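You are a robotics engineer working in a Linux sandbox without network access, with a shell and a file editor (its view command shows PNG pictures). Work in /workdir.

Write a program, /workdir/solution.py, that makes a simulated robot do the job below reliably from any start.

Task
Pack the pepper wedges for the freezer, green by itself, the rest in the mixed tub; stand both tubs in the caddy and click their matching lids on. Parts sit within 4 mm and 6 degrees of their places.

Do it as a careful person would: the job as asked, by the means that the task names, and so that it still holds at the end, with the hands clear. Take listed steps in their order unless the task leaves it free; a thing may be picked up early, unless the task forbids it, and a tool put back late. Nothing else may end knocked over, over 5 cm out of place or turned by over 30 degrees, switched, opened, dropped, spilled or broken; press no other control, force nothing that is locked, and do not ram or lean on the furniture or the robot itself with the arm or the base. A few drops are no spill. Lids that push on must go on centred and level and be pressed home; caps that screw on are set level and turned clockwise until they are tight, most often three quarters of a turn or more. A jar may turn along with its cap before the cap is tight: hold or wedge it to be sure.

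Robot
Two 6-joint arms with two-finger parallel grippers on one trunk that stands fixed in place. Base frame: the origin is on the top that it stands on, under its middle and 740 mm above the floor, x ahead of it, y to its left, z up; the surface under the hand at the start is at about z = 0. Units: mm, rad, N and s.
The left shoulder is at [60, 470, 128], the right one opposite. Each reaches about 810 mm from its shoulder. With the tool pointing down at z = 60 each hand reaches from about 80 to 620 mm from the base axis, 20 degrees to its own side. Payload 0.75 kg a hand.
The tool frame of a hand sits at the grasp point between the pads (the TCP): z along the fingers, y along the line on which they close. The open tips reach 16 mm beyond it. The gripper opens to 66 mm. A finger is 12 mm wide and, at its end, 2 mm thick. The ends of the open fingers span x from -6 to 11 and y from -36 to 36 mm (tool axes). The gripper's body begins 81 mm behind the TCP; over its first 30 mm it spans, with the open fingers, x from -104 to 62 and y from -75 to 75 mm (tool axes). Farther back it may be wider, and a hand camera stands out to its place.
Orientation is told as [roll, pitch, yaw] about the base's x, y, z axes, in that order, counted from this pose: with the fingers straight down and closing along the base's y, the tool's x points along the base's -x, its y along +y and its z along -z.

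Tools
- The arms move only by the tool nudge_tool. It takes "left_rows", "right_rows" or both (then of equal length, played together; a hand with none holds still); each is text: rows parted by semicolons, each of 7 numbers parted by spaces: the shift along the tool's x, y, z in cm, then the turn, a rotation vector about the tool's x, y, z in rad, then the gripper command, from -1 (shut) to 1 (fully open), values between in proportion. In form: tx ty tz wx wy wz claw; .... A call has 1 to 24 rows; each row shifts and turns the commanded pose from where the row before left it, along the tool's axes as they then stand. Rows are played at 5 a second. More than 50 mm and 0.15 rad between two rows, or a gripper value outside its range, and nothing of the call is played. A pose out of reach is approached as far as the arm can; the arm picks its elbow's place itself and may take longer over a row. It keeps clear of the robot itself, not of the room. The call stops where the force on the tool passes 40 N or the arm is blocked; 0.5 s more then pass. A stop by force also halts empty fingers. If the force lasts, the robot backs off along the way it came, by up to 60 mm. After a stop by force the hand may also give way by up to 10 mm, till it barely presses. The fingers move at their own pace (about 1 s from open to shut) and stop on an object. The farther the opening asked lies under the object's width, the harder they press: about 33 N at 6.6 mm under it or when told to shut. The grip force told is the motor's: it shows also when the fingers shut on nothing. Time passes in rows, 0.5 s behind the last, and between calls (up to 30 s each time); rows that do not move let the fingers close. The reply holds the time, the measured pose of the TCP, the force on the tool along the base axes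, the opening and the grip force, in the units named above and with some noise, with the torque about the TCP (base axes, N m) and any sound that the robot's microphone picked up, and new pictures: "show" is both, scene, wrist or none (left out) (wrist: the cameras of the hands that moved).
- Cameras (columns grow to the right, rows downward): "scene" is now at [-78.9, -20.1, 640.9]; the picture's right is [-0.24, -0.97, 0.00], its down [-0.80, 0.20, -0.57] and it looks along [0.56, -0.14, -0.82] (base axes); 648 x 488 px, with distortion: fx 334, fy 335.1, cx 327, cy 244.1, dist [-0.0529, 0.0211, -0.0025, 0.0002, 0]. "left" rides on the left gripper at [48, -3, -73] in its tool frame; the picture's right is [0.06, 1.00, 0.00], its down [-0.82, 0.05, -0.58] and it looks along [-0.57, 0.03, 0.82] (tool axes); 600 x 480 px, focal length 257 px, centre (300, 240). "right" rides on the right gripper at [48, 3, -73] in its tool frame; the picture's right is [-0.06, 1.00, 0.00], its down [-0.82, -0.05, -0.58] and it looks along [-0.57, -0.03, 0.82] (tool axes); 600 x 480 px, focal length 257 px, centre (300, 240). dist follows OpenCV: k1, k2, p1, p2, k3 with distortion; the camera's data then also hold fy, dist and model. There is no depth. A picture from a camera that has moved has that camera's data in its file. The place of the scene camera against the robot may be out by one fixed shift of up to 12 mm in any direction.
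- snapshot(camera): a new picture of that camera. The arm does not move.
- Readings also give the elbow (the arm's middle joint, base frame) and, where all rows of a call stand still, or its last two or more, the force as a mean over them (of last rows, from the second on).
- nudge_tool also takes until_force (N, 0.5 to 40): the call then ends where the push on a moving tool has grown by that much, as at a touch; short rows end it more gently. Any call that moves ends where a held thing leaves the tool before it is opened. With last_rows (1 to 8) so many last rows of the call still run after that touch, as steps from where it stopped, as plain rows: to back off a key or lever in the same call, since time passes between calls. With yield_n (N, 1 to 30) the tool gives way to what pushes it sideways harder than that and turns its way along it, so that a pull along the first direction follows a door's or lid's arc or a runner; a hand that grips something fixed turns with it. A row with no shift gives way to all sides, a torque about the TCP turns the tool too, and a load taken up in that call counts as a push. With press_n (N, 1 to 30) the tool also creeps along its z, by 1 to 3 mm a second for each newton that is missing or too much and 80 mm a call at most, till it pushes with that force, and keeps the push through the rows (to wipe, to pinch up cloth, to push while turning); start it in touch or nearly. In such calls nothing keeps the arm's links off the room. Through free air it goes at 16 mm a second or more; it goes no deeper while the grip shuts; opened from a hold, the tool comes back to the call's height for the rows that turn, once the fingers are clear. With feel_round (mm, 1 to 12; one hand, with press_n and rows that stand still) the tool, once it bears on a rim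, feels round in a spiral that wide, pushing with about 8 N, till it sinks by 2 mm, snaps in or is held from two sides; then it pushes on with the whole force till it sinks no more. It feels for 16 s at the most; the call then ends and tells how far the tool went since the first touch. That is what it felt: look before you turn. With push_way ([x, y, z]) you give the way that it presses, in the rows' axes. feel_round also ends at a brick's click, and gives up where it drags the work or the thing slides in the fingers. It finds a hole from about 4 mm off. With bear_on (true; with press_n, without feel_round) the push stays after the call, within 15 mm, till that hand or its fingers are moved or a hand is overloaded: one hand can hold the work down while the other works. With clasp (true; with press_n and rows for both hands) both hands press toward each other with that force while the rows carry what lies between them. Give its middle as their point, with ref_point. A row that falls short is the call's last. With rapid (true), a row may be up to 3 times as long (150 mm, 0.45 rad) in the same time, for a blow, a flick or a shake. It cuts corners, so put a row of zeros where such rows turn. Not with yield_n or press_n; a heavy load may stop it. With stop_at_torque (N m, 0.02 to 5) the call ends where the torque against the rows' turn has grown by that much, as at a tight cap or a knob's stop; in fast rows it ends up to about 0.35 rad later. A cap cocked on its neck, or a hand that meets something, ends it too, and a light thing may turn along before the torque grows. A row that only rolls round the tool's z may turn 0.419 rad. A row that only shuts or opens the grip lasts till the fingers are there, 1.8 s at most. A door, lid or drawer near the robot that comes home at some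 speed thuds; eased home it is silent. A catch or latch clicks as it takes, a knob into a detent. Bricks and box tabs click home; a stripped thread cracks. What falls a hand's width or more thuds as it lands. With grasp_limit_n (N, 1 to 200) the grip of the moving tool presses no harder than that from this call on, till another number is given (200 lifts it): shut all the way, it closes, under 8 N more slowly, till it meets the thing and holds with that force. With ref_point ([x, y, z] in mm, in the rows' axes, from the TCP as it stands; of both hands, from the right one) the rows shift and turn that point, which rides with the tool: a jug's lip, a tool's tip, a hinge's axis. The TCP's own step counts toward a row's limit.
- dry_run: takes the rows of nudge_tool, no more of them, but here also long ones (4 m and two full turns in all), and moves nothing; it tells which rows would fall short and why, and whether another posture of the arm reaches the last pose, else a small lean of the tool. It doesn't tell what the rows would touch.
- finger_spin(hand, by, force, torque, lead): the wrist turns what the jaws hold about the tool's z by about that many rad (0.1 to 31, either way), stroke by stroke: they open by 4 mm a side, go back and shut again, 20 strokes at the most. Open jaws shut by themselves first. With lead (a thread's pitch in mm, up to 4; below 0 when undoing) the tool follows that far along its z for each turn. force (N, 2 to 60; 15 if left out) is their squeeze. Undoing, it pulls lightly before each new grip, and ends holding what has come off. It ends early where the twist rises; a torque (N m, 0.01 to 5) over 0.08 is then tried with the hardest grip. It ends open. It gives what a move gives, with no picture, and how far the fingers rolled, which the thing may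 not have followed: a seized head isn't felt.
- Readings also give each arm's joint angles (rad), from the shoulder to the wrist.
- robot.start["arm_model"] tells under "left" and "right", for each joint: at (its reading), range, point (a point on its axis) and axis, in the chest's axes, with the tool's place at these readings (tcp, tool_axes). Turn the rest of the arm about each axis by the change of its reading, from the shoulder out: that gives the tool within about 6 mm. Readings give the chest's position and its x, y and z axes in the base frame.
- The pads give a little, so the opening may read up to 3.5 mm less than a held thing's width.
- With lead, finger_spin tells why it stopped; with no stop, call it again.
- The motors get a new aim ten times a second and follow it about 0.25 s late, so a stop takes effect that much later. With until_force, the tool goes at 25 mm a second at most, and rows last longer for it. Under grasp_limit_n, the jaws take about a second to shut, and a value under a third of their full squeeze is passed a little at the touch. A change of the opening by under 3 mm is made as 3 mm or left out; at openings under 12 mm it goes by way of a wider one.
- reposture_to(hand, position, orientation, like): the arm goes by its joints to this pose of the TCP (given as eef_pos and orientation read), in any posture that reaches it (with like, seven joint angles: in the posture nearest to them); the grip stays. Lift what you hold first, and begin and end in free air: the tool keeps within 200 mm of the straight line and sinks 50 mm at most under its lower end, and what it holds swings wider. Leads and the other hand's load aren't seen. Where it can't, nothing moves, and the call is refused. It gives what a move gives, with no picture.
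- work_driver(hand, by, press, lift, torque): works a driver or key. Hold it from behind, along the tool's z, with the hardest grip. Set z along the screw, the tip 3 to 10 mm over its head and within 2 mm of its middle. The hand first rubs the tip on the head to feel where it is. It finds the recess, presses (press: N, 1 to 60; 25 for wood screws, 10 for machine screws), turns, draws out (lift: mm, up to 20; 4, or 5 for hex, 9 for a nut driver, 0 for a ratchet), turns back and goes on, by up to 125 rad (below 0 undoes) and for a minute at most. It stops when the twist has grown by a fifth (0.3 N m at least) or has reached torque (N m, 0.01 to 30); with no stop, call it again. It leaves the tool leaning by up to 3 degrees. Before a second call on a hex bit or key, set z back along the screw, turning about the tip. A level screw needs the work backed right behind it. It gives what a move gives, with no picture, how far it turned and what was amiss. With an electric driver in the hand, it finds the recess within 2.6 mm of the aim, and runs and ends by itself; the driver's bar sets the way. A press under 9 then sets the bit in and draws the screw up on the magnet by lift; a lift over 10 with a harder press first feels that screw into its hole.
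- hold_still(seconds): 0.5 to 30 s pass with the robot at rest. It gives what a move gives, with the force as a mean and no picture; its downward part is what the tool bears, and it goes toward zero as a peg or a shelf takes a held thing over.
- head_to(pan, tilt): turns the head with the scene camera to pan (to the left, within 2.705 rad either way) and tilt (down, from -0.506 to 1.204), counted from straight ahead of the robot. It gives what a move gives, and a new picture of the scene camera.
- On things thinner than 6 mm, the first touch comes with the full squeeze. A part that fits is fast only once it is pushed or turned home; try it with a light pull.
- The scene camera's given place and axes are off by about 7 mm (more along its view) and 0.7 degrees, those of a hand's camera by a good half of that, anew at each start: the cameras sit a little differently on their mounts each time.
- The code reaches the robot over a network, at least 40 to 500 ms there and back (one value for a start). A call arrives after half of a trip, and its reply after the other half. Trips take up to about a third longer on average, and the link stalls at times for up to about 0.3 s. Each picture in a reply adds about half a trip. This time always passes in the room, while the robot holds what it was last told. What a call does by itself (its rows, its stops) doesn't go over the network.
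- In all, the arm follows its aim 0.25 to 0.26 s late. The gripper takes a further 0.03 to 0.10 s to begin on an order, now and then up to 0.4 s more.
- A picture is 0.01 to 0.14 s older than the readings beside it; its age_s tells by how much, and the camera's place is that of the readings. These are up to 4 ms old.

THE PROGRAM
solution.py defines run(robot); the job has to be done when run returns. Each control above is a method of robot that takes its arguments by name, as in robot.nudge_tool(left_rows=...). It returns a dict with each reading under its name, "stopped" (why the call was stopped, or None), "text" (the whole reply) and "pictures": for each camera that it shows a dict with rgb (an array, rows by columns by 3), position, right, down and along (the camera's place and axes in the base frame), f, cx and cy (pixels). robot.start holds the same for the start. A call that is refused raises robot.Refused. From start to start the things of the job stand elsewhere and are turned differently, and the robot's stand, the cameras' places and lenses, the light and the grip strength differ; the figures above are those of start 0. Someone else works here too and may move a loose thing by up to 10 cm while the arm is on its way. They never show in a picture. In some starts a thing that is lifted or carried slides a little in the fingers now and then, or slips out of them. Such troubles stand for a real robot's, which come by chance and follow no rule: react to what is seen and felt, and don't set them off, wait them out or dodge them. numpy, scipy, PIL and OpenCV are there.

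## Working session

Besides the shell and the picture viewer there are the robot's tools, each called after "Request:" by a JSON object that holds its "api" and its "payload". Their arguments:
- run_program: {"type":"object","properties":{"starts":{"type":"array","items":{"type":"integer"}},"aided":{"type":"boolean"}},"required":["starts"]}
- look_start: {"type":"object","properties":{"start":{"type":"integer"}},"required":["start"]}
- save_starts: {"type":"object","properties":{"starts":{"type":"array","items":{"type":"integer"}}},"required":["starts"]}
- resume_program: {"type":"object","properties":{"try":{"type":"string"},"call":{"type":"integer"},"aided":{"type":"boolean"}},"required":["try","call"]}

Start 0 reads:
t: 0.0
left_eef_pos: [350.2, 55.5, 236.5]
left_orientation: [0.012, 0.009, -0.002]
left_force: [0.9, -1.1, 0.7]
left_torque: [0.04, 0.01, 0.02]
left_gripper_width: 66.0
left_gripper_force: 0.1
left_joint angles: [0.96, 0.642, 0.0, 0.576, 0.0, 1.939, 0.958]
left_elbow: [190.0, 284.3, 332.9]
right_eef_pos: [347.2, -233.0, 244.9]
right_orientation: [-0.005, 0.005, -0.002]
right_force: [-0.5, -1.0, -0.1]
right_torque: [0.06, -0.02, -0.02]
right_gripper_width: 66.0
right_gripper_force: 0.1
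right_joint angles: [0.691, 0.051, 0.0, 1.452, 0.0, 1.648, 0.691]
right_elbow: [117.9, -421.9, 424.9]
chest position: [0.2, 0.0, 128.0]
chest axes: [[1.0, -0.0002, 0.0], [0.0002, 1.0, 0.0], [0.0, 0.0, 1.0]]
head pan, tilt: [-0.244, 0.962]
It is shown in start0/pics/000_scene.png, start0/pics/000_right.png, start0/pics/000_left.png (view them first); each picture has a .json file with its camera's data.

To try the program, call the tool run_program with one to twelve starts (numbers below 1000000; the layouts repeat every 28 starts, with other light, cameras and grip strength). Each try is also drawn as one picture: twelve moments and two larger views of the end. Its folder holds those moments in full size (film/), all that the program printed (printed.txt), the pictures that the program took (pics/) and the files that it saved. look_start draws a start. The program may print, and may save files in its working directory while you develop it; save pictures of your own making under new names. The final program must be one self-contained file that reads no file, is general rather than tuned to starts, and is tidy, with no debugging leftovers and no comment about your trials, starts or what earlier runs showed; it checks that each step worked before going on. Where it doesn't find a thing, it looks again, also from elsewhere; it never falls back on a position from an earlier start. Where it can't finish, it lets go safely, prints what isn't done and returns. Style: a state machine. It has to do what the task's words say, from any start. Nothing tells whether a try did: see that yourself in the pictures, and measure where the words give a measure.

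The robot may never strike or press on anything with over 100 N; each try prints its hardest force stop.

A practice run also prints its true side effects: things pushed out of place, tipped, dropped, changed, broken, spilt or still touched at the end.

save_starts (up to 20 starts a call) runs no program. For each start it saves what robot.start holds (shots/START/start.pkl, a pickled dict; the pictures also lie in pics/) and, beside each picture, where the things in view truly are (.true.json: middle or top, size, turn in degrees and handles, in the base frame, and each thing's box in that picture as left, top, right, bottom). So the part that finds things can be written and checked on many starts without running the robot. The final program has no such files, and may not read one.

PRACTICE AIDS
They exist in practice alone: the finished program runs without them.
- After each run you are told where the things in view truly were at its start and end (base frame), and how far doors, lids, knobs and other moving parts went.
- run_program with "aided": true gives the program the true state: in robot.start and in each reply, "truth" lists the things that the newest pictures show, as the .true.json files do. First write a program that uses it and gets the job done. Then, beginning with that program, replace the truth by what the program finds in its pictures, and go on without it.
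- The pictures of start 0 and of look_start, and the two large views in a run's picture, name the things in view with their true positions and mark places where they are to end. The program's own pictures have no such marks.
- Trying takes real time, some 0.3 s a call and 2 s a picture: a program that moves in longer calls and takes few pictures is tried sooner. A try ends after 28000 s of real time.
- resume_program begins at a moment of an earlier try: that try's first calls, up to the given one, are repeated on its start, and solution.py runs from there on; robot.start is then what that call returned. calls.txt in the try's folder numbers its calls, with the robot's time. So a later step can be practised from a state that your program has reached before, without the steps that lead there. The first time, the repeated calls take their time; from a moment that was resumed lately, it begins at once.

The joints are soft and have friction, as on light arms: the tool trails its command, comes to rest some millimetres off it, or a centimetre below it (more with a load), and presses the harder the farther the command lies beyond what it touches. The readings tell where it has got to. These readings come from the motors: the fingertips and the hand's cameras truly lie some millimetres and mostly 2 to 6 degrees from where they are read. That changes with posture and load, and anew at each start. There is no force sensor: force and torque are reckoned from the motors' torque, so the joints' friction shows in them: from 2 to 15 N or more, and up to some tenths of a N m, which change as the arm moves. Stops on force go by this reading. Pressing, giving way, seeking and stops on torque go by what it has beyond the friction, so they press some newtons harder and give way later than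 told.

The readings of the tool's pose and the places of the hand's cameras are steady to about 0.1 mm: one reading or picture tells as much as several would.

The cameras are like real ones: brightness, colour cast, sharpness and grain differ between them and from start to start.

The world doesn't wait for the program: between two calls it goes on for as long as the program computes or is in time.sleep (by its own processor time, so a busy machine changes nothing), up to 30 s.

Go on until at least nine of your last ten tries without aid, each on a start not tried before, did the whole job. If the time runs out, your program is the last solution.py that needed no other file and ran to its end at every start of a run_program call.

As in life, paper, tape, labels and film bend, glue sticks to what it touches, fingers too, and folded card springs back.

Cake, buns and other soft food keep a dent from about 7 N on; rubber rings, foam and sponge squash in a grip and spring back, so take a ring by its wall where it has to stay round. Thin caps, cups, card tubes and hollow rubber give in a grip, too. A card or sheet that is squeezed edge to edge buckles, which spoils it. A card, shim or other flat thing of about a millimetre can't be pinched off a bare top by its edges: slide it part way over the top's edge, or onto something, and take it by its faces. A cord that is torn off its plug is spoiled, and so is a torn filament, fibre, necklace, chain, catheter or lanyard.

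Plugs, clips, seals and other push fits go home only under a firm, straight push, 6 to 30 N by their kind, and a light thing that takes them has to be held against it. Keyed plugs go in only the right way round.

```bash
cd /workdir; ls -laR . | head -50; for f in start0/pics/*.json; do echo $f; cat $f; echo; done; nproc; free -g; python3 -c "import cv2, scipy, numpy; print(cv2.__version__, scipy.__version__, numpy.__version__)"
```

```text
.:
total 16
drwxr-xr-x  4 agent agent 4096 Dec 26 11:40 .
drwxr-xr-x 22 root  root  4096 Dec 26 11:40 ..
drwxr-xr-x  2 agent agent 4096 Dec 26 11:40 pics
drwxr-xr-x  3 agent agent 4096 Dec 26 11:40 start0

./pics:
total 8
drwxr-xr-x 2 agent agent 4096 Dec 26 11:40 .
drwxr-xr-x 4 agent agent 4096 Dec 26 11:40 ..

./start0:
total 12
drwxr-xr-x 3 agent agent 4096 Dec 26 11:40 .
drwxr-xr-x 4 agent agent 4096 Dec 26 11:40 ..
drwxr-xr-x 2 agent agent 4096 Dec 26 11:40 pics

./start0/pics:
total 1284
drwxr-xr-x 2 agent agent   4096 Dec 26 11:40 .
drwxr-xr-x 3 agent agent   4096 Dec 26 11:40 ..
-rw-r--r-- 1 agent agent    194 Jan  1  1970 000_left.json
-rw-r--r-- 1 agent agent 351878 Jan  1  1970 000_left.png
-rw-r--r-- 1 agent agent    198 Jan  1  1970 000_right.json
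-rw-r--r-- 1 agent agent 420849 Jan  1  1970 000_right.png
-rw-r--r-- 1 agent agent    275 Jan  1  1970 000_scene.json
-rw-r--r-- 1 agent agent 519985 Jan  1  1970 000_scene.png
start0/pics/000_left.json
{"position": [303.4, 51.7, 309.4], "right": [-0.0583, 0.9983, 0.0115], "down": [0.8224, 0.0414, 0.5674], "along": [0.5659, 0.0425, -0.8234], "f": 257.1, "cx": 300.0, "cy": 240.0, "age_s": 0.118}
start0/pics/000_right.json
{"position": [300.9, -229.1, 317.7], "right": [0.0603, 0.9981, -0.0076], "down": [0.8206, -0.0453, 0.5698], "along": [0.5683, -0.0405, -0.8218], "f": 257.1, "cx": 300.0, "cy": 240.0, "age_s": 0.119}
start0/pics/000_scene.json
{"position": [-78.9, -20.1, 640.9], "right": [-0.2415, -0.9704, 0.0], "down": [-0.7958, 0.1981, -0.5723], "along": [0.5553, -0.1382, -0.8201], "f": 334.0, "cx": 327.0, "cy": 244.1, "fy": 335.1, "dist": [-0.0529, 0.0211, -0.0025, 0.0002, 0], "model": "radial", "age_s": 0.133}
2
               total        used        free      shared  buff/cache   available
Mem:               3           0           3           0           0           3
Swap:              0           0           0
4.12.0 1.16.1 2.3.5
```

View /workdir/start0/pics/000_scene.png

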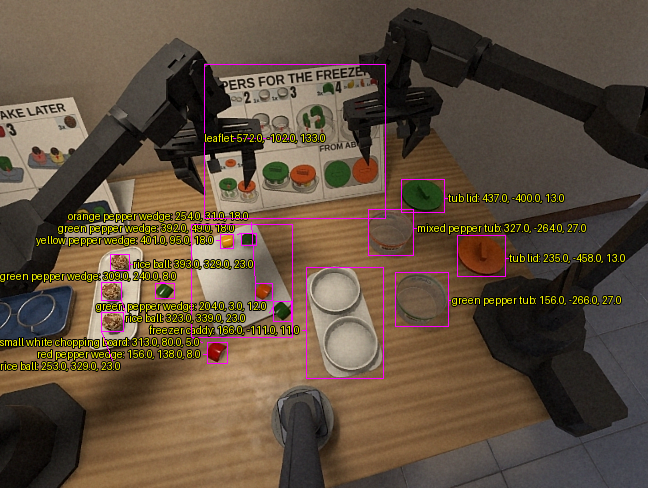

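View /workdir/start0/pics/000_right.png

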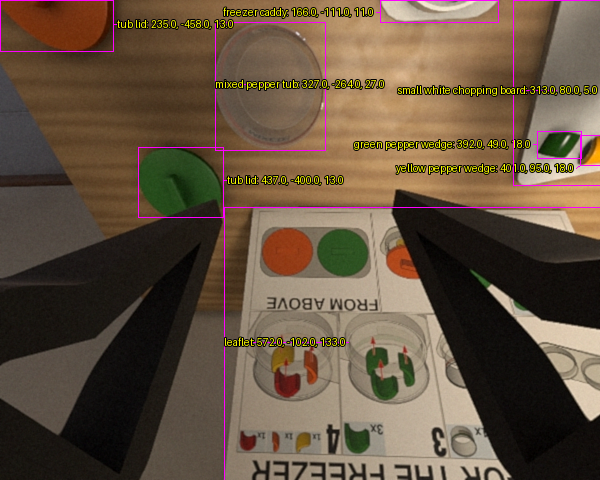

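View /workdir/start0/pics/000_left.png

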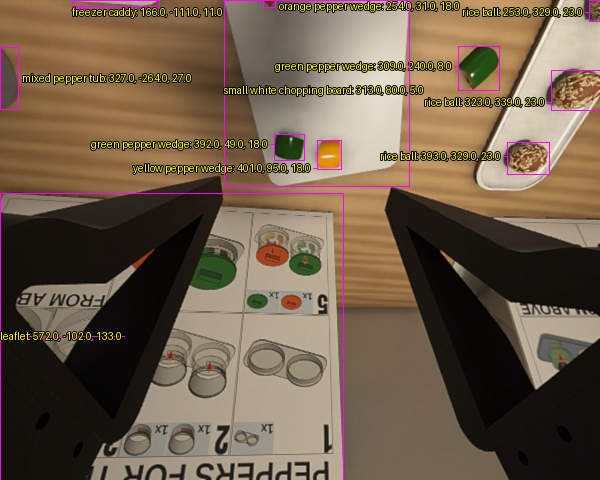

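Request:
{"api": "save_starts", "payload": {"starts": [0,1,2,3,4,5,6,7,8,9,10,11,12,13,14,15,16,17,18,19]}}

```text
shots/0: start.pkl, pics/000_scene.true.json, pics/000_right.true.json, pics/000_left.true.json
shots/1: start.pkl, pics/000_scene.true.json, pics/000_right.true.json, pics/000_left.true.json
shots/2: start.pkl, pics/000_scene.true.json, pics/000_right.true.json, pics/000_left.true.json
shots/3: start.pkl, pics/000_scene.true.json, pics/000_right.true.json, pics/000_left.true.json
shots/4: start.pkl, pics/000_scene.true.json, pics/000_right.true.json, pics/000_left.true.json
shots/5: start.pkl, pics/000_scene.true.json, pics/000_right.true.json, pics/000_left.true.json
shots/6: start.pkl, pics/000_scene.true.json, pics/000_right.true.json, pics/000_left.true.json
shots/7: start.pkl, pics/000_scene.true.json, pics/000_right.true.json, pics/000_left.true.json
shots/8: start.pkl, pics/000_scene.true.json, pics/000_right.true.json, pics/000_left.true.json
shots/9: start.pkl, pics/000_scene.true.json, pics/000_right.true.json, pics/000_left.true.json
shots/10: start.pkl, pics/000_scene.true.json, pics/000_right.true.json, pics/000_left.true.json
shots/11: start.pkl, pics/000_scene.true.json, pics/000_right.true.json, pics/000_left.true.json
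shots/12: start.pkl, pics/000_scene.true.json, pics/000_right.true.json, pics/000_left.true.json
shots/13: start.pkl, pics/000_scene.true.json, pics/000_right.true.json, pics/000_left.true.json
shots/14: start.pkl, pics/000_scene.true.json, pics/000_right.true.json, pics/000_left.true.json
shots/15: start.pkl, pics/000_scene.true.json, pics/000_right.true.json, pics/000_left.true.json
shots/16: start.pkl, pics/000_scene.true.json, pics/000_right.true.json, pics/000_left.true.json
shots/17: start.pkl, pics/000_scene.true.json, pics/000_right.true.json, pics/000_left.true.json
shots/18: start.pkl, pics/000_scene.true.json, pics/000_right.true.json, pics/000_left.true.json
shots/19: start.pkl, pics/000_scene.true.json, pics/000_right.true.json, pics/000_left.true.json
```

Request:
{"api": "save_starts", "payload": {"starts": [20,21,22,23,24,25,26,27]}}

```text
shots/20: start.pkl, pics/000_scene.true.json, pics/000_right.true.json, pics/000_left.true.json
shots/21: start.pkl, pics/000_scene.true.json, pics/000_right.true.json, pics/000_left.true.json
shots/22: start.pkl, pics/000_scene.true.json, pics/000_right.true.json, pics/000_left.true.json
shots/23: start.pkl, pics/000_scene.true.json, pics/000_right.true.json, pics/000_left.true.json
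shots/24: start.pkl, pics/000_scene.true.json, pics/000_right.true.json, pics/000_left.true.json
shots/25: start.pkl, pics/000_scene.true.json, pics/000_right.true.json, pics/000_left.true.json
shots/26: start.pkl, pics/000_scene.true.json, pics/000_right.true.json, pics/000_left.true.json
shots/27: start.pkl, pics/000_scene.true.json, pics/000_right.true.json, pics/000_left.true.json
```

```bash
cd /workdir; ls shots/0 shots/0/pics; cat shots/0/pics/000_scene.true.json; echo; python3 -c "
import pickle
d=pickle.load(open('shots/0/start.pkl','rb'))
for k,v in d.items():
    if k=='pictures':
        for c,p in v.items(): print(c,{a:(b if a!='rgb' else b.shape) for a,b in p.items()})
    else: print(k,':',v)
"
```

```text
shots/0:
pics
start.pkl

shots/0/pics:
000_left.json
000_left.png
000_left.true.json
000_right.json
000_right.png
000_right.true.json
000_scene.json
000_scene.png
000_scene.true.json
{"time_s": 0.0, "things": [{"name": "freezer caddy", "centre": [166.0, -111.0, 11.0], "size": [226.0, 112.0, 22.0], "yaw": 180.0, "tilt": 0, "foot_top_z": [0.0, 22.0], "box": [306, 267, 383, 378]}, {"name": "green pepper tub", "centre": [156.0, -266.0, 27.0], "size": [98.0, 98.0, 54.0], "yaw": 61.0, "tilt": 0, "foot_top_z": [0.0, 54.0], "box": [395, 272, 448, 326]}, {"name": "mixed pepper tub", "centre": [327.0, -264.0, 27.0], "size": [98.0, 98.0, 54.0], "yaw": -104.0, "tilt": 0, "foot_top_z": [0.0, 54.0], "box": [368, 209, 413, 255]}, {"name": "green pepper wedge", "centre": [204.0, 3.0, 12.0], "size": [34.0, 15.0, 26.0], "yaw": -147.0, "tilt": 90, "foot_top_z": [-1.0, 26.0], "box": [273, 301, 291, 321]}, {"name": "green pepper wedge", "centre": [309.0, 240.0, 8.0], "size": [34.0, 15.0, 26.0], "yaw": -129.0, "tilt": 90, "foot_top_z": [0.0, 15.0], "box": [155, 283, 174, 298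]}, {"name": "green pepper wedge", "centre": [392.0, 49.0, 18.0], "size": [34.0, 15.0, 26.0], "yaw": -97.0, "tilt": 90, "foot_top_z": [10.0, 25.0], "box": [241, 233, 256, 245]}, {"name": "red pepper wedge", "centre": [156.0, 138.0, 8.0], "size": [34.0, 15.0, 26.0], "yaw": 143.0, "tilt": 90, "foot_top_z": [0.0, 15.0], "box": [207, 342, 227, 363]}, {"name": "orange pepper wedge", "centre": [254.0, 31.0, 18.0], "size": [34.0, 15.0, 27.0], "yaw": -43.0, "tilt": 90, "foot_top_z": [10.0, 25.0], "box": [255, 283, 272, 300]}, {"name": "yellow pepper wedge", "centre": [401.0, 95.0, 18.0], "size": [34.0, 15.0, 26.0], "yaw": 5.0, "tilt": 90, "foot_top_z": [10.0, 25.0], "box": [220, 234, 233, 248]}, {"name": "tub lid", "centre": [437.0, -400.0, 13.0], "size": [106.0, 106.0, 26.0], "yaw": -174.0, "tilt": 0, "foot_top_z": [0.0, 26.0], "handles": [[437.0, -400.0, 18.0]], "box": [401, 179, 444, 212]}, {"name": "tub lid", "centre": [235.0, -458.0, 13.0], "size": [106.0, 106.0, 26.0], "yaw": -26.0, "tilt": 0, "foot_top_z": [0.0, 26.0], "handles": [[235.0, -458.0, 18.0]], "box": [457, 235, 505, 276]}, {"name": "small white chopping board", "centre": [313.0, 80.0, 5.0], "size": [160.0, 240.0, 10.0], "yaw": -78.0, "tilt": 0, "foot_top_z": [0.0, 10.0], "box": [191, 224, 292, 337]}, {"name": "leaflet", "centre": [572.0, -102.0, 133.0], "size": [420.0, 193.0, 265.0], "yaw": -92.0, "tilt": 0, "foot_top_z": [0.0, 265.0], "box": [204, 64, 385, 218]}, {"name": "rice ball", "centre": [393.0, 329.0, 23.0], "size": [34.0, 34.0, 36.0], "yaw": 50.0, "tilt": 0, "foot_top_z": [5.0, 41.0], "box": [110, 254, 129, 270]}, {"name": "rice ball", "centre": [323.0, 339.0, 23.0], "size": [34.0, 34.0, 36.0], "yaw": -20.0, "tilt": 0, "foot_top_z": [5.0, 41.0], "box": [101, 282, 121, 300]}, {"name": "rice ball", "centre":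 [253.0, 329.0, 23.0], "size": [34.0, 34.0, 36.0], "yaw": -90.0, "tilt": 0, "foot_top_z": [5.0, 41.0], "box": [101, 312, 123, 331]}]}
stopped : None
text : t: 0.0
left_eef_pos: [350.2, 55.5, 236.5]
left_orientation: [0.012, 0.009, -0.002]
left_force: [0.9, -1.1, 0.7]
left_torque: [0.04, 0.01, 0.02]
left_gripper_width: 66.0
left_gripper_force: 0.1
left_joint angles: [0.96, 0.642, 0.0, 0.576, 0.0, 1.939, 0.958]
left_elbow: [190.0, 284.3, 332.9]
right_eef_pos: [347.2, -233.0, 244.9]
right_orientation: [-0.005, 0.005, -0.002]
right_force: [-0.5, -1.0, -0.1]
right_torque: [0.06, -0.02, -0.02]
right_gripper_width: 66.0
right_gripper_force: 0.1
right_joint angles: [0.691, 0.051, 0.0, 1.452, 0.0, 1.648, 0.691]
right_elbow: [117.9, -421.9, 424.9]
chest position: [0.2, 0.0, 128.0]
chest axes: [[1.0, -0.0002, 0.0], [0.0002, 1.0, 0.0], [0.0, 0.0, 1.0]]
head pan, tilt: [-0.244, 0.962]
t : 0.0
left_eef_pos : [350.2, 55.5, 236.5]
left_orientation : [0.012, 0.009, -0.002]
left_force : [0.9, -1.1, 0.7]
left_torque : [0.04, 0.01, 0.02]
left_gripper_width : 66.0
left_gripper_force : 0.1
left_joint angles : [0.96, 0.642, 0.0, 0.576, 0.0, 1.939, 0.958]
left_elbow : [190.0, 284.3, 332.9]
right_eef_pos : [347.2, -233.0, 244.9]
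right_orientation : [-0.005, 0.005, -0.002]
right_force : [-0.5, -1.0, -0.1]
right_torque : [0.06, -0.02, -0.02]
right_gripper_width : 66.0
right_gripper_force : 0.1
right_joint angles : [0.691, 0.051, 0.0, 1.452, 0.0, 1.648, 0.691]
right_elbow : [117.9, -421.9, 424.9]
chest position : [0.2, 0.0, 128.0]
chest axes : [[1.0, -0.0002, 0.0], [0.0002, 1.0, 0.0], [0.0, 0.0, 1.0]]
head pan, tilt : [-0.244, 0.962]
scene {'position': array([-78.9, -20.1, 640.9]), 'right': array([-0.2415, -0.9704,  0.    ]), 'down': array([-0.7958,  0.1981, -0.5723]), 'along': array([ 0.5553, -0.1382, -0.8201]), 'f': 334.0, 'cx': 327.0, 'cy': 244.1, 'fy': 335.1, 'dist': array([-0.0529,  0.0211, -0.0025,  0.0002,  0.    ]), 'model': 'radial', 'age_s': 0.133, 'rgb': (488, 648, 3)}
right {'position': array([ 300.9, -229.1,  317.7]), 'right': array([ 0.0603,  0.9981, -0.0076]), 'down': array([ 0.8206, -0.0453,  0.5698]), 'along': array([ 0.5683, -0.0405, -0.8218]), 'f': 257.1, 'cx': 300.0, 'cy': 240.0, 'age_s': 0.119, 'rgb': (480, 600, 3)}
left {'position': array([303.4,  51.7, 309.4]), 'right': array([-0.0583,  0.9983,  0.0115]), 'down': array([0.8224, 0.0414, 0.5674]), 'along': array([ 0.5659,  0.0425, -0.8234]), 'f': 257.1, 'cx': 300.0, 'cy': 240.0, 'age_s': 0.118, 'rgb': (480, 600, 3)}
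arm_model : {'left': {'at': [0.96028, 0.64246, 0.0, 0.57509, 0.00035, 1.93924, 0.95766], 'range': [[-3.05433, 3.05433], [-1.81514, 1.22173], [0.0, 0.0], [0.03491, 3.10669], [-3.05433, 3.05433], [-1.8326, 2.19911], [-3.05433, 3.05433]], 'point': [[60.0, 470.0, -48.0], [60.0, 470.0, 0.0], [60.0, 470.0, 0.0], [190.4, 283.7, 204.5], [298.0, 129.9, 273.7], [351.8, 53.0, 308.3], [350.8, 54.3, 203.6]], 'axis': [[0.0, 0.0, -1.0], [0.8193, 0.5733, 0.0], [0.0, 0.0, 0.0], [0.8193, 0.5733, 0.0], [-0.5379, 0.7687, -0.3459], [0.8194, 0.5732, -0.0004], [0.009, -0.0122, 0.9999]], 'slides': [False, False, False, False, False, False, False], 'tcp': [350.1, 55.5, 108.6], 'tool_axes': [[-1.0, 0.0019, 0.0082], [0.002, 0.9999, 0.0122], [-0.0082, 0.0122, -0.9999]]}, 'right': {'at': [0.69028, 0.05149, 0.0, 1.45159, -0.00087, 1.64689, 0.69063], 'range': [[-3.05433, 3.05433], [-1.81514, 1.22173], [0.0, 0.0], [0.03491, 3.10669], [-3.05433, 3.05433], [-1.8326, 2.19911], [-3.05433, 3.05433]], 'point': [[60.0, -470.0, -48.0], [60.0, -470.0, 0.0], [60.0, -470.0, 0.0], [117.7, -422.3, 296.6], [271.6, -295.2, 310.1], [348.5, -231.7, 316.9], [347.9, -232.3, 212.1]], 'axis': [[0.0, 0.0, 1.0], [-0.6368, 0.771, 0.0], [0.0, 0.0, 0.0], [-0.6368, 0.771, 0.0], [0.7693, 0.6353, 0.0677], [-0.6367, 0.7711, -0.0008], [-0.0059, -0.006, -1.0]], 'slides': [False, False, False, False, False, False, False], 'tcp': [347.4, -232.9, 117.1], 'tool_axes': [[-1.0, 0.0012, 0.0051], [0.0011, 1.0, -0.006], [-0.0051, -0.006, -1.0]]}}
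```

```bash
cd /workdir; mkdir -p tmp; python3 -c "
from PIL import Image
for g in range(0,28,6):
    W=Image.new('RGB',(648*3,488*2))
    for i in range(6):
        if g+i<28:
            W.paste(Image.open(f'shots/{g+i}/pics/000_scene.png'),((i%3)*648,(i//3)*488))
    W.save(f'tmp/sheet{g}.png')
"
```

```text
(no output)
```

View /workdir/tmp/sheet0.png

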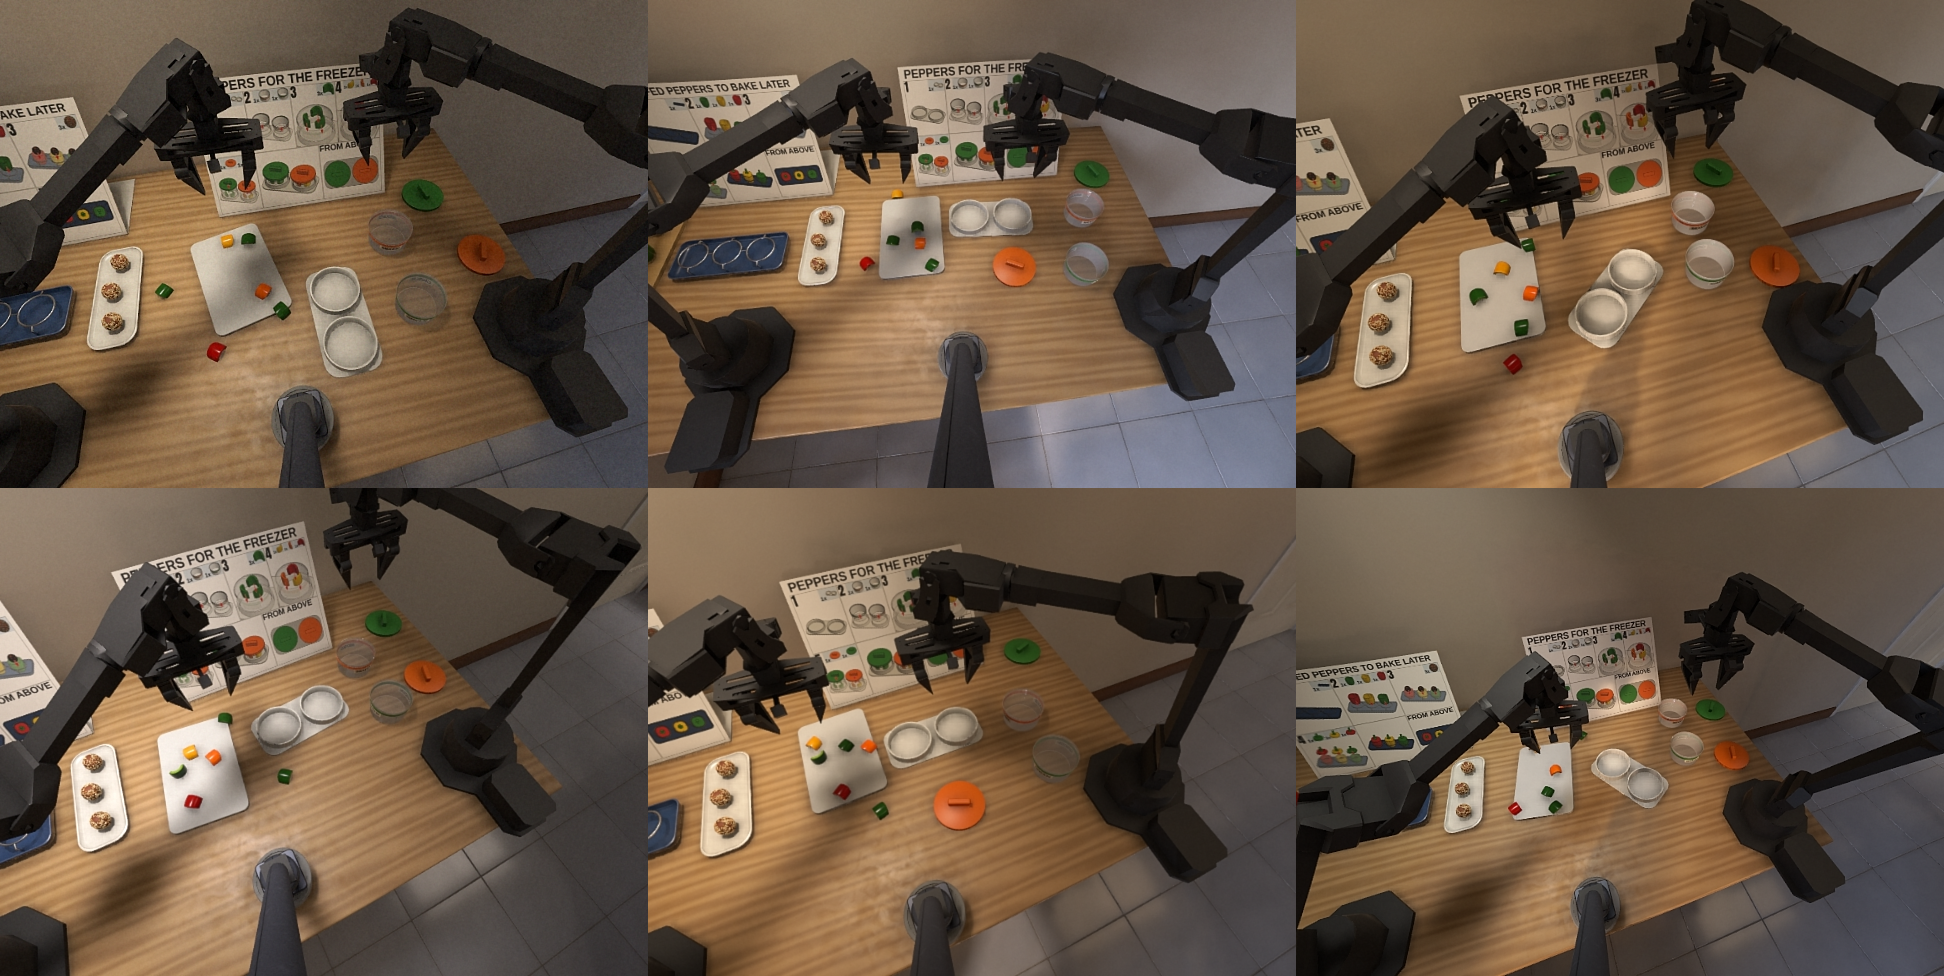

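View /workdir/tmp/sheet6.png

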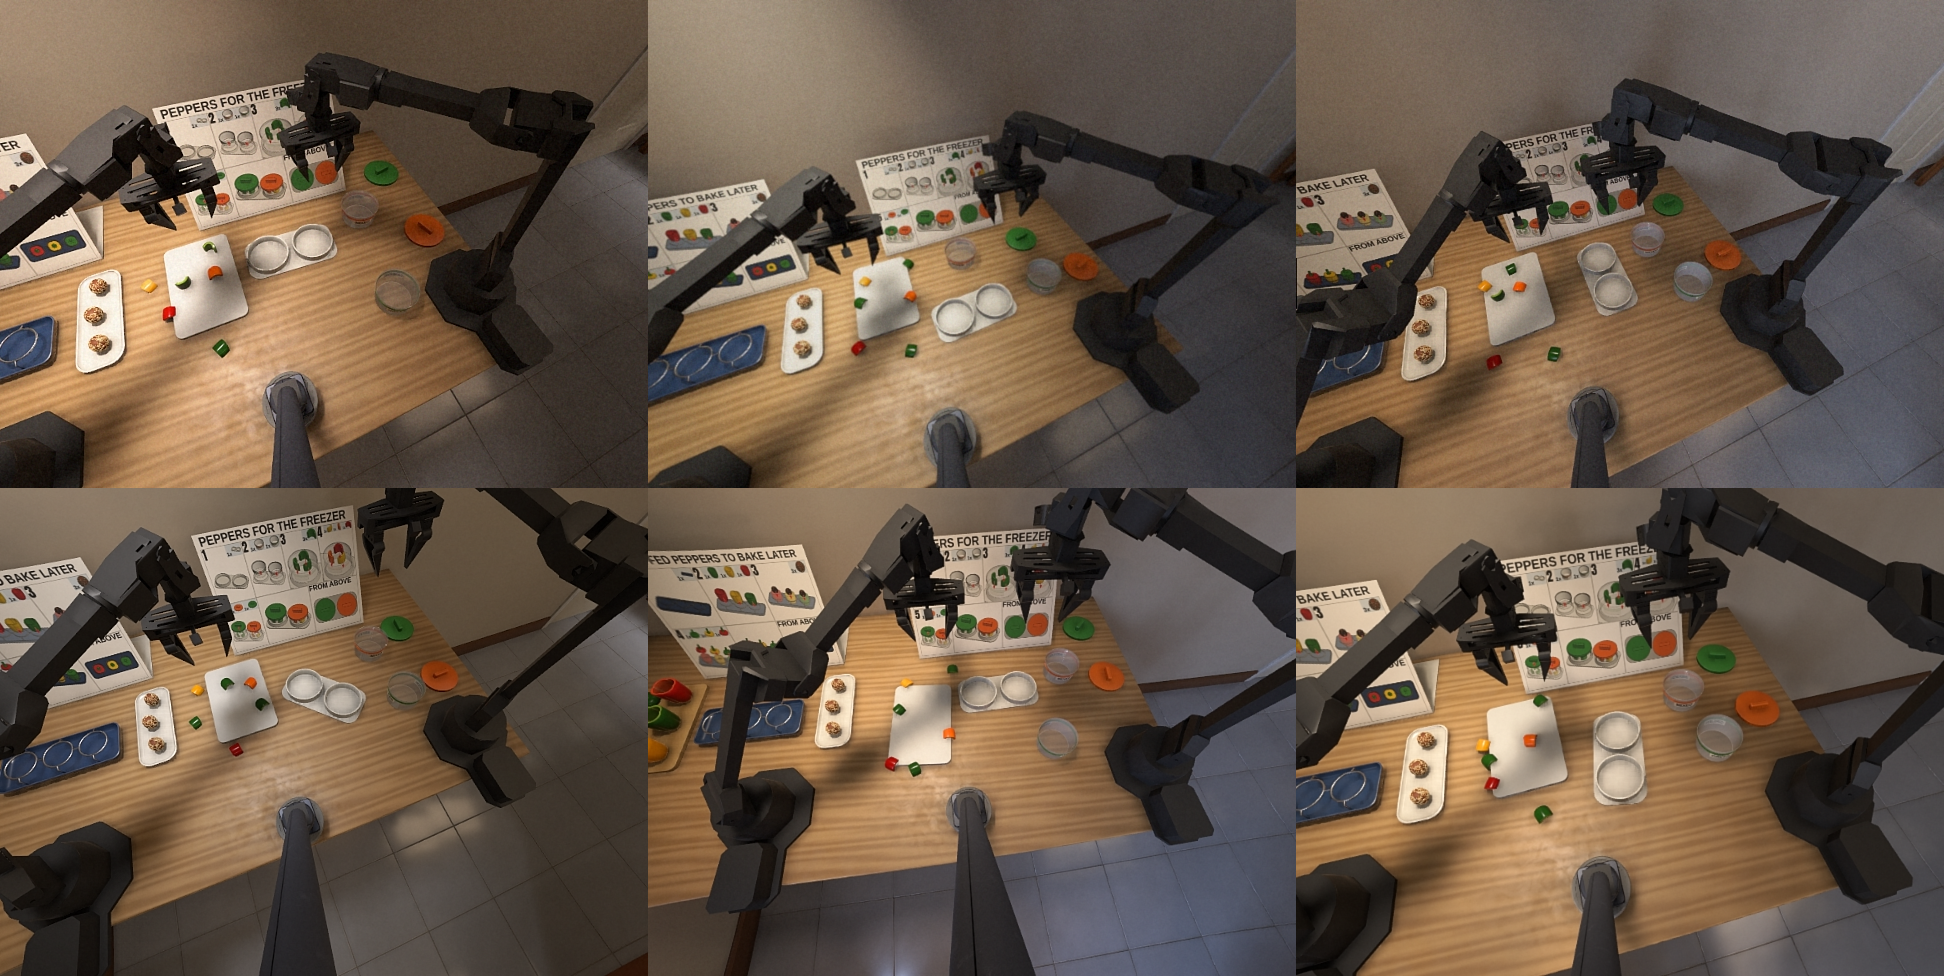

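Request:
{"api": "look_start", "payload": {"start": 3}}

```text
t: 0.0
left_eef_pos: [290.3, -8.3, 208.8]
left_orientation: [0.012, 0.007, -0.001]
left_force: [1.6, -1.5, 1.5]
left_torque: [0.02, 0.01, 0.01]
left_gripper_width: 66.0
left_gripper_force: 0.0
left_joint angles: [1.122, 0.791, 0.0, 0.398, 0.002, 1.967, 1.121]
left_elbow: [171.0, 240.1, 297.0]
right_eef_pos: [404.9, -372.7, 247.2]
right_orientation: [-0.002, 0.01, 0.004]
right_force: [-0.4, 0.2, -0.1]
right_torque: [-0.02, 0.03, 0.05]
right_gripper_width: 66.0
right_gripper_force: 0.1
right_joint angles: [0.274, 0.007, 0.0, 1.499, 0.002, 1.646, 0.271]
right_elbow: [118.9, -453.2, 428.1]
chest position: [-0.1, -0.1, 127.9]
chest axes: [[1.0, -0.0002, 0.0], [0.0002, 1.0, 0.0], [0.0, 0.0, 1.0]]
head pan, tilt: [-0.471, 1.019]
pictures: runs/003_start3/pics/000_scene.png, runs/003_start3/pics/000_right.png, runs/003_start3/pics/000_left.png
```

```bash
cd /workdir; python3 -c "
import json
for s in range(28):
    T={}
    th=json.load(open(f'shots/{s}/pics/000_scene.true.json'))['things']
    print('---',s)
    o=[]
    for t in th:
        if t['name'] in('rice ball',): continue
        n=t['name'].replace(' pepper','').replace('small white chopping ','').replace('freezer ','')
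        if 'wedge' in n: o.append(f\"{n[:3]}{[int(x) for x in t['centre']]} y{int(t['yaw'])} t{t['tilt']} z{[int(x) for x in t['foot_top_z']]}\")
        else: o.append(f\"{n}{[int(x) for x in t['centre'][:2]]} y{int(t['yaw'])}\")
    print('; '.join(o))
"
```

```text
--- 0
caddy[166, -111] y180; green tub[156, -266] y61; mixed tub[327, -264] y-104; gre[204, 3, 12] y-147 t90 z[-1, 26]; gre[309, 240, 8] y-129 t90 z[0, 15]; gre[392, 49, 18] y-97 t90 z[10, 25]; red[156, 138, 8] y143 t90 z[0, 15]; ora[254, 31, 18] y-43 t90 z[10, 25]; yel[401, 95, 18] y5 t90 z[10, 25]; tub lid[437, -400] y-174; tub lid[235, -458] y-26; board[313, 80] y-78; leaflet[572, -102] y-92
--- 1
caddy[352, -110] y-94; green tub[172, -308] y128; mixed tub[336, -356] y-79; gre[223, 52, 18] y-37 t90 z[10, 25]; gre[302, 151, 18] y-101 t90 z[10, 25]; gre[338, 87, 18] y92 t90 z[10, 25]; red[252, 217, 8] y127 t90 z[0, 15]; ora[289, 79, 18] y-7 t90 z[10, 25]; yel[460, 144, 8] y-88 t90 z[0, 15]; tub lid[477, -439] y21; tub lid[201, -146] y63; board[323, 104] y-90; leaflet[582, -121] y-90
--- 2
caddy[257, -121] y130; green tub[252, -317] y-83; mixed tub[393, -343] y-89; gre[237, 75, 18] y-6 t90 z[10, 25]; gre[330, 152, 18] y109 t90 z[10, 25]; gre[429, 35, 18] y-178 t90 z[10, 25]; red[177, 103, 8] y29 t90 z[0, 15]; ora[305, 46, 18] y-27 t90 z[10, 25]; yel[382, 98, 18] y68 t90 z[10, 25]; tub lid[530, -473] y-153; tub lid[219, -467] y-31; board[337, 109] y-91; leaflet[582, -121] y-90
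--- 3
caddy[308, -172] y-84; green tub[238, -369] y-1; mixed tub[396, -365] y-91; gre[189, -81, 8] y141 t90 z[0, 15]; gre[286, 115, 23] y104 t0 z[10, 37]; gre[378, -13, 13] y-110 t90 z[-1, 26]; red[213, 109, 18] y-126 t90 z[10, 25]; ora[294, 40, 18] y20 t90 z[10, 25]; yel[327, 83, 18] y-178 t90 z[10, 25]; tub lid[499, -520] y-28; tub lid[279, -507] y161; board[280, 76] y-96; leaflet[570, -132] y-90
--- 4
caddy[358, -121] y-90; green tub[179, -336] y23; mixed tub[328, -337] y175; gre[226, 40, 8] y18 t90 z[0, 15]; gre[388, 133, 23] y112 t0 z[10, 37]; gre[404, 76, 18] y-143 t90 z[10, 25]; red[293, 103, 18] y41 t90 z[10, 25]; ora[381, 28, 18] y-147 t90 z[10, 25]; yel[440, 141, 18] y43 t90 z[10, 25]; tub lid[541, -456] y113; tub lid[173, -112] y-112; board[387, 93] y-88; oblong plate[373, 334] y-90
--- 5
caddy[287, -168] y36; green tub[308, -357] y-90; mixed tub[463, -383] y-85; gre[246, 48, 18] y-56 t90 z[10, 25]; gre[297, 64, 18] y-127 t90 z[10, 25]; gre[479, -72, 8] y-49 t90 z[0, 15]; red[275, 153, 18] y-154 t90 z[10, 25]; ora[363, 33, 18] y95 t90 z[10, 25]; yel[465, 83, 18] y45 t90 z[10, 25]; tub lid[461, -542] y139; tub lid[259, -497] y-22; board[353, 67] y-98; oblong plate[373, 284] y-90
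--- 6
caddy[329, -116] y86; green tub[115, -290] y-115; mixed tub[364, -323] y-104; gre[155, 100, 8] y28 t90 z[0, 15]; gre[325, 144, 23] y110 t0 z[10, 37]; gre[401, 68, 23] y-120 t0 z[10, 37]; red[270, 192, 13] y-97 t91 z[-2, 27]; ora[331, 74, 18] y92 t90 z[10, 25]; yel[362, 229, 8] y-145 t90 z[0, 15]; tub lid[489, -466] y-78; tub lid[251, -464] y-162; board[323, 104] y-90; leaflet[567, -126] y-92
--- 7
caddy[250, -152] y-87; green tub[261, -369] y-100; mixed tub[434, -181] y59; gre[206, 32, 8] y-29 t90 z[0, 15]; gre[385, 134, 18] y139 t90 z[10, 25]; gre[471, -20, 13] y-136 t90 z[-1, 26]; red[260, 154, 8] y-60 t90 z[0, 15]; ora[353, 0, 18] y45 t90 z[10, 25]; yel[451, 115, 18] y-133 t90 z[10, 25]; tub lid[439, -401] y-78; tub lid[263, -515] y108; board[394, 68] y-91; oblong plate[373, 284] y-90
--- 8
caddy[309, -132] y2; green tub[192, -331] y-74; mixed tub[365, -282] y-96; gre[152, 48, 8] y-30 t90 z[0, 15]; gre[340, 150, 23] y112 t0 z[10, 37]; gre[421, 110, 18] y11 t90 z[10, 25]; red[182, 184, 8] y-81 t90 z[0, 15]; ora[352, 98, 18] y-119 t90 z[10, 25]; yel[390, 186, 18] y-142 t90 z[10, 25]; tub lid[499, -425] y-82; tub lid[249, -476] y-84; board[340, 110] y-88; leaflet[582, -121] y-90
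--- 9
caddy[300, -166] y45; green tub[216, -367] y173; mixed tub[400, -352] y-89; gre[325, 1, 18] y115 t90 z[10, 25]; gre[341, 181, 8] y26 t90 z[0, 15]; gre[426, 76, 18] y113 t90 z[10, 25]; red[226, 97, 8] y-169 t90 z[0, 15]; ora[404, 13, 18] y40 t90 z[10, 25]; yel[442, 163, 8] y-138 t90 z[0, 15]; tub lid[452, -476] y-5; tub lid[239, -500] y-87; board[373, 54] y-90; oblong plate[373, 284] y-90
--- 10
caddy[321, -124] y-89; green tub[143, -239] y120; mixed tub[367, -315] y-89; gre[118, 119, 12] y19 t90 z[-1, 26]; gre[291, 158, 18] y-137 t90 z[10, 25]; gre[416, -2, 8] y-91 t90 z[0, 15]; red[139, 179, 13] y149 t90 z[-1, 26]; ora[203, 25, 12] y88 t91 z[-2, 26]; yel[381, 132, 12] y-45 t90 z[-1, 26]; tub lid[539, -438] y-46; tub lid[334, -459] y171; board[249, 98] y-95; leaflet[572, -114] y-89
--- 11
caddy[259, -90] y170; green tub[233, -309] y77; mixed tub[381, -278] y-102; gre[166, 89, 8] y115 t90 z[0, 15]; gre[309, 193, 12] y123 t90 z[-1, 26]; gre[447, 61, 18] y-58 t90 z[10, 25]; red[253, 188, 13] y-116 t91 z[-2, 27]; ora[340, 96, 18] y166 t90 z[10, 25]; yel[354, 207, 12] y-117 t105 z[-3, 27]; tub lid[487, -418] y71; tub lid[304, -449] y-93; board[342, 111] y-87; leaflet[582, -113] y-90
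--- 12
caddy[345, -120] y-8; green tub[201, -307] y89; mixed tub[415, -268] y84; gre[193, 28, 23] y-67 t0 z[10, 37]; gre[357, 220, 8] y173 t90 z[0, 15]; gre[322, 70, 18] y4 t90 z[10, 25]; red[171, 122, 18] y107 t90 z[10, 25]; ora[238, 8, 18] y-125 t90 z[10, 25]; yel[495, 124, 8] y170 t90 z[0, 15]; tub lid[445, -426] y178; tub lid[242, -454] y-146; board[262, 76] y-82; leaflet[582, -121] y-90
--- 13
caddy[322, -104] y-14; green tub[88, -228] y-87; mixed tub[246, -296] y-97; gre[174, 88, 18] y52 t90 z[10, 25]; gre[318, 238, 8] y109 t90 z[0, 15]; gre[330, 47, 18] y-127 t90 z[10, 25]; red[235, 239, 8] y-69 t90 z[0, 15]; ora[265, 70, 18] y-35 t90 z[10, 25]; yel[428, 190, 8] y12 t90 z[0, 15]; tub lid[437, -459] y0; tub lid[230, -467] y9; board[289, 109] y-91; leaflet[567, -122] y-90
--- 14
caddy[324, -98] y178; green tub[130, -176] y-9; mixed tub[369, -236] y-93; gre[179, 26, 8] y-98 t90 z[0, 15]; gre[290, 122, 18] y62 t90 z[10, 25]; gre[396, 47, 18] y-73 t90 z[10, 25]; red[236, 52, 18] y-176 t90 z[10, 25]; ora[295, 15, 18] y172 t90 z[10, 25]; yel[394, 190, 15] y133 t114 z[-3, 33]; tub lid[410, -424] y58; tub lid[235, -316] y-77; board[336, 99] y-81; leaflet[582, -121] y-90
--- 15
caddy[324, -170] y-95; green tub[95, -260] y-65; mixed tub[385, -380] y-101; gre[164, 72, 8] y-140 t90 z[0, 15]; gre[274, 96, 18] y-154 t90 z[10, 25]; gre[433, 78, 18] y-137 t90 z[10, 25]; red[183, 156, 8] y-161 t90 z[0, 15]; ora[259, 37, 18] y-155 t90 z[10, 25]; yel[349, 156, 8] y89 t90 z[0, 15]; tub lid[552, -501] y-123; tub lid[227, -475] y18; board[343, 47] y-90; leaflet[582, -171] y-90
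--- 16
caddy[274, -105] y-161; green tub[275, -332] y-100; mixed tub[401, -292] y-89; gre[233, 29, 18] y-176 t90 z[10, 25]; gre[280, 183, 13] y-9 t0 z[0, 27]; gre[417, 39, 18] y5 t90 z[10, 25]; red[301, 233, 8] y49 t90 z[0, 15]; ora[356, 44, 18] y23 t90 z[10, 25]; yel[525, 174, 8] y-168 t90 z[0, 15]; tub lid[423, -432] y-129; tub lid[264, -476] y106; board[323, 89] y-85; leaflet[620, -120] y-87
--- 17
caddy[376, -156] y-89; green tub[244, -322] y95; mixed tub[444, -379] y-99; gre[253, -75, 8] y31 t90 z[0, 15]; gre[231, 97, 18] y-47 t90 z[10, 25]; gre[500, -62, 8] y166 t90 z[0, 15]; red[156, 104, 18] y33 t90 z[10, 25]; ora[216, 17, 18] y-73 t90 z[10, 25]; yel[335, 41, 18] y-109 t90 z[10, 25]; tub lid[599, -528] y9; tub lid[249, -483] y-160; board[262, 84] y-93; oblong plate[373, 284] y-90
--- 18
caddy[388, -121] y-90; green tub[285, -324] y2; mixed tub[425, -313] y-94; gre[242, 125, 8] y124 t90 z[0, 15]; gre[414, 214, 8] y113 t90 z[0, 15]; gre[479, 45, 18] y-96 t90 z[10, 25]; red[344, 239, 8] y-72 t90 z[0, 15]; ora[416, 35, 18] y42 t90 z[10, 25]; yel[523, 190, 8] y153 t90 z[0, 15]; tub lid[594, -445] y-162; tub lid[357, -464] y-58; board[380, 103] y-90; oblong plate[373, 334] y-90
--- 19
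caddy[194, -165] y3; green tub[249, -336] y-100; mixed tub[376, -303] y-86; gre[231, 2, 11] y-95 t90 z[-1, 24]; gre[344, 226, 8] y43 t90 z[0, 15]; gre[325, -1, 11] y7 t149 z[-5, 27]; red[234, 95, 18] y-28 t90 z[10, 25]; ora[294, 57, 18] y112 t90 z[10, 25]; yel[488, 164, 8] y-47 t90 z[0, 15]; tub lid[475, -485] y142; tub lid[240, -470] y-3; leaflet[544, -144] y-90; board[266, 96] y-96
--- 20
caddy[170, -118] y168; green tub[236, -292] y-78; mixed tub[389, -267] y-89; gre[165, 92, 8] y-164 t90 z[0, 15]; gre[273, 229, 8] y-165 t90 z[0, 15]; gre[407, 106, 18] y-46 t90 z[10, 25]; red[246, 179, 18] y18 t90 z[10, 25]; ora[341, 91, 18] y152 t90 z[10, 25]; yel[419, 166, 18] y12 t90 z[10, 25]; tub lid[480, -398] y164; tub lid[265, -438] y173; board[331, 101] y-96; leaflet[579, -84] y-88
--- 21
caddy[327, -43] y2; green tub[229, -222] y-15; mixed tub[389, -263] y-38; gre[220, 65, 8] y103 t90 z[0, 15]; gre[342, 198, 13] y85 t90 z[-1, 26]; gre[474, 90, 23] y-118 t0 z[10, 37]; red[203, 132, 8] y-21 t90 z[0, 15]; ora[303, 58, 18] y142 t90 z[10, 25]; yel[486, 130, 18] y-4 t90 z[10, 25]; tub lid[471, -431] y7; tub lid[311, -426] y93; board[394, 123] y-88; oblong plate[373, 334] y-90
--- 22
caddy[200, -113] y94; green tub[248, -306] y-90; mixed tub[396, -315] y-94; gre[130, 72, 18] y137 t90 z[10, 25]; gre[247, 163, 18] y51 t90 z[10, 25]; gre[363, 57, 8] y117 t90 z[0, 15]; red[96, 115, 13] y34 t91 z[-2, 27]; ora[252, 74, 18] y-91 t90 z[10, 25]; yel[278, 219, 13] y-61 t90 z[-1, 26]; tub lid[384, -154] y14; tub lid[313, -460] y-13; board[221, 133] y-85; leaflet[572, -85] y-92
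--- 23
caddy[278, -132] y146; green tub[231, -315] y-98; mixed tub[395, -352] y0; gre[178, 110, 8] y-10 t90 z[0, 15]; gre[268, 199, 8] y6 t90 z[0, 15]; gre[367, 19, 12] y-73 t90 z[-1, 26]; red[217, 174, 18] y161 t90 z[10, 25]; ora[334, 121, 18] y140 t90 z[10, 25]; yel[388, 207, 8] y20 t90 z[0, 15]; tub lid[460, -471] y-178; tub lid[223, -454] y-103; board[323, 104] y-90; leaflet[576, -150] y-89
--- 24
caddy[322, -105] y-90; green tub[146, -293] y-135; mixed tub[378, -298] y-97; gre[206, 99, 18] y132 t89 z[10, 25]; gre[343, 206, 8] y13 t90 z[0, 15]; gre[464, 123, 8] y-55 t90 z[0, 15]; red[230, 152, 18] y-99 t90 z[10, 25]; ora[298, 119, 18] y86 t90 z[10, 25]; yel[407, 226, 8] y44 t90 z[0, 15]; tub lid[485, -453] y-55; tub lid[245, -447] y7; board[323, 104] y-90; oblong plate[323, 334] y-90
--- 25
caddy[385, -101] y-90; green tub[247, -306] y24; mixed tub[409, -292] y-100; gre[269, -30, 8] y-67 t90 z[0, 15]; gre[309, 124, 18] y62 t90 z[10, 25]; gre[485, -20, 8] y-54 t90 z[0, 15]; red[208, 143, 18] y28 t90 z[10, 25]; ora[250, 71, 18] y41 t90 z[10, 25]; yel[342, 74, 18] y-22 t90 z[10, 25]; tub lid[574, -447] y-120; tub lid[357, -464] y86; board[296, 133] y-102; oblong plate[373, 334] y-90
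--- 26
caddy[197, -100] y-180; green tub[107, -242] y-116; mixed tub[329, -237] y-103; gre[188, 53, 18] y-113 t90 z[10, 25]; gre[272, 192, 18] y-147 t90 z[10, 25]; gre[455, 0, 8] y-177 t90 z[0, 15]; red[202, 163, 23] y-106 t1 z[10, 36]; ora[308, 36, 11] y23 t148 z[-5, 27]; yel[491, 116, 8] y4 t90 z[0, 15]; tub lid[485, -437] y137; tub lid[316, -433] y-174; board[278, 131] y-86; leaflet[582, -121] y-90
--- 27
caddy[361, -188] y172; green tub[288, -342] y-97; mixed tub[427, -324] y-91; gre[325, -71, 8] y128 t90 z[0, 15]; gre[299, 108, 18] y-47 t90 z[10, 25]; gre[390, 9, 18] y22 t90 z[10, 25]; red[166, 41, 13] y145 t90 z[-1, 26]; ora[326, 23, 18] y138 t90 z[10, 25]; yel[422, 94, 13] y-72 t0 z[0, 27]; tub lid[591, -481] y153; tub lid[250, -492] y75; board[299, 32] y-59; oblong plate[373, 284] y-90
```

View /workdir/runs/003_start3/pics/000_scene.png

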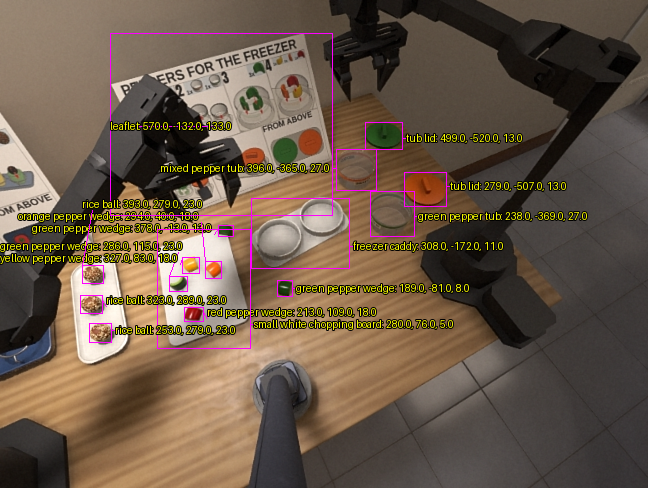

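```bash
cd /workdir; python3 -c "
from PIL import Image
a=Image.open('shots/9/pics/000_scene.png').crop((180,10,380,180)).resize((1000,850),Image.LANCZOS)
b=Image.open('shots/0/pics/000_right.png').rotate(180).crop((0,0,420,300)).resize((1190,850),Image.LANCZOS)
W=Image.new('RGB',(2190,850)); W.paste(a,(0,0)); W.paste(b,(1000,0)); W.save('tmp/leaf.png')
"
```

```text
(no output)
```

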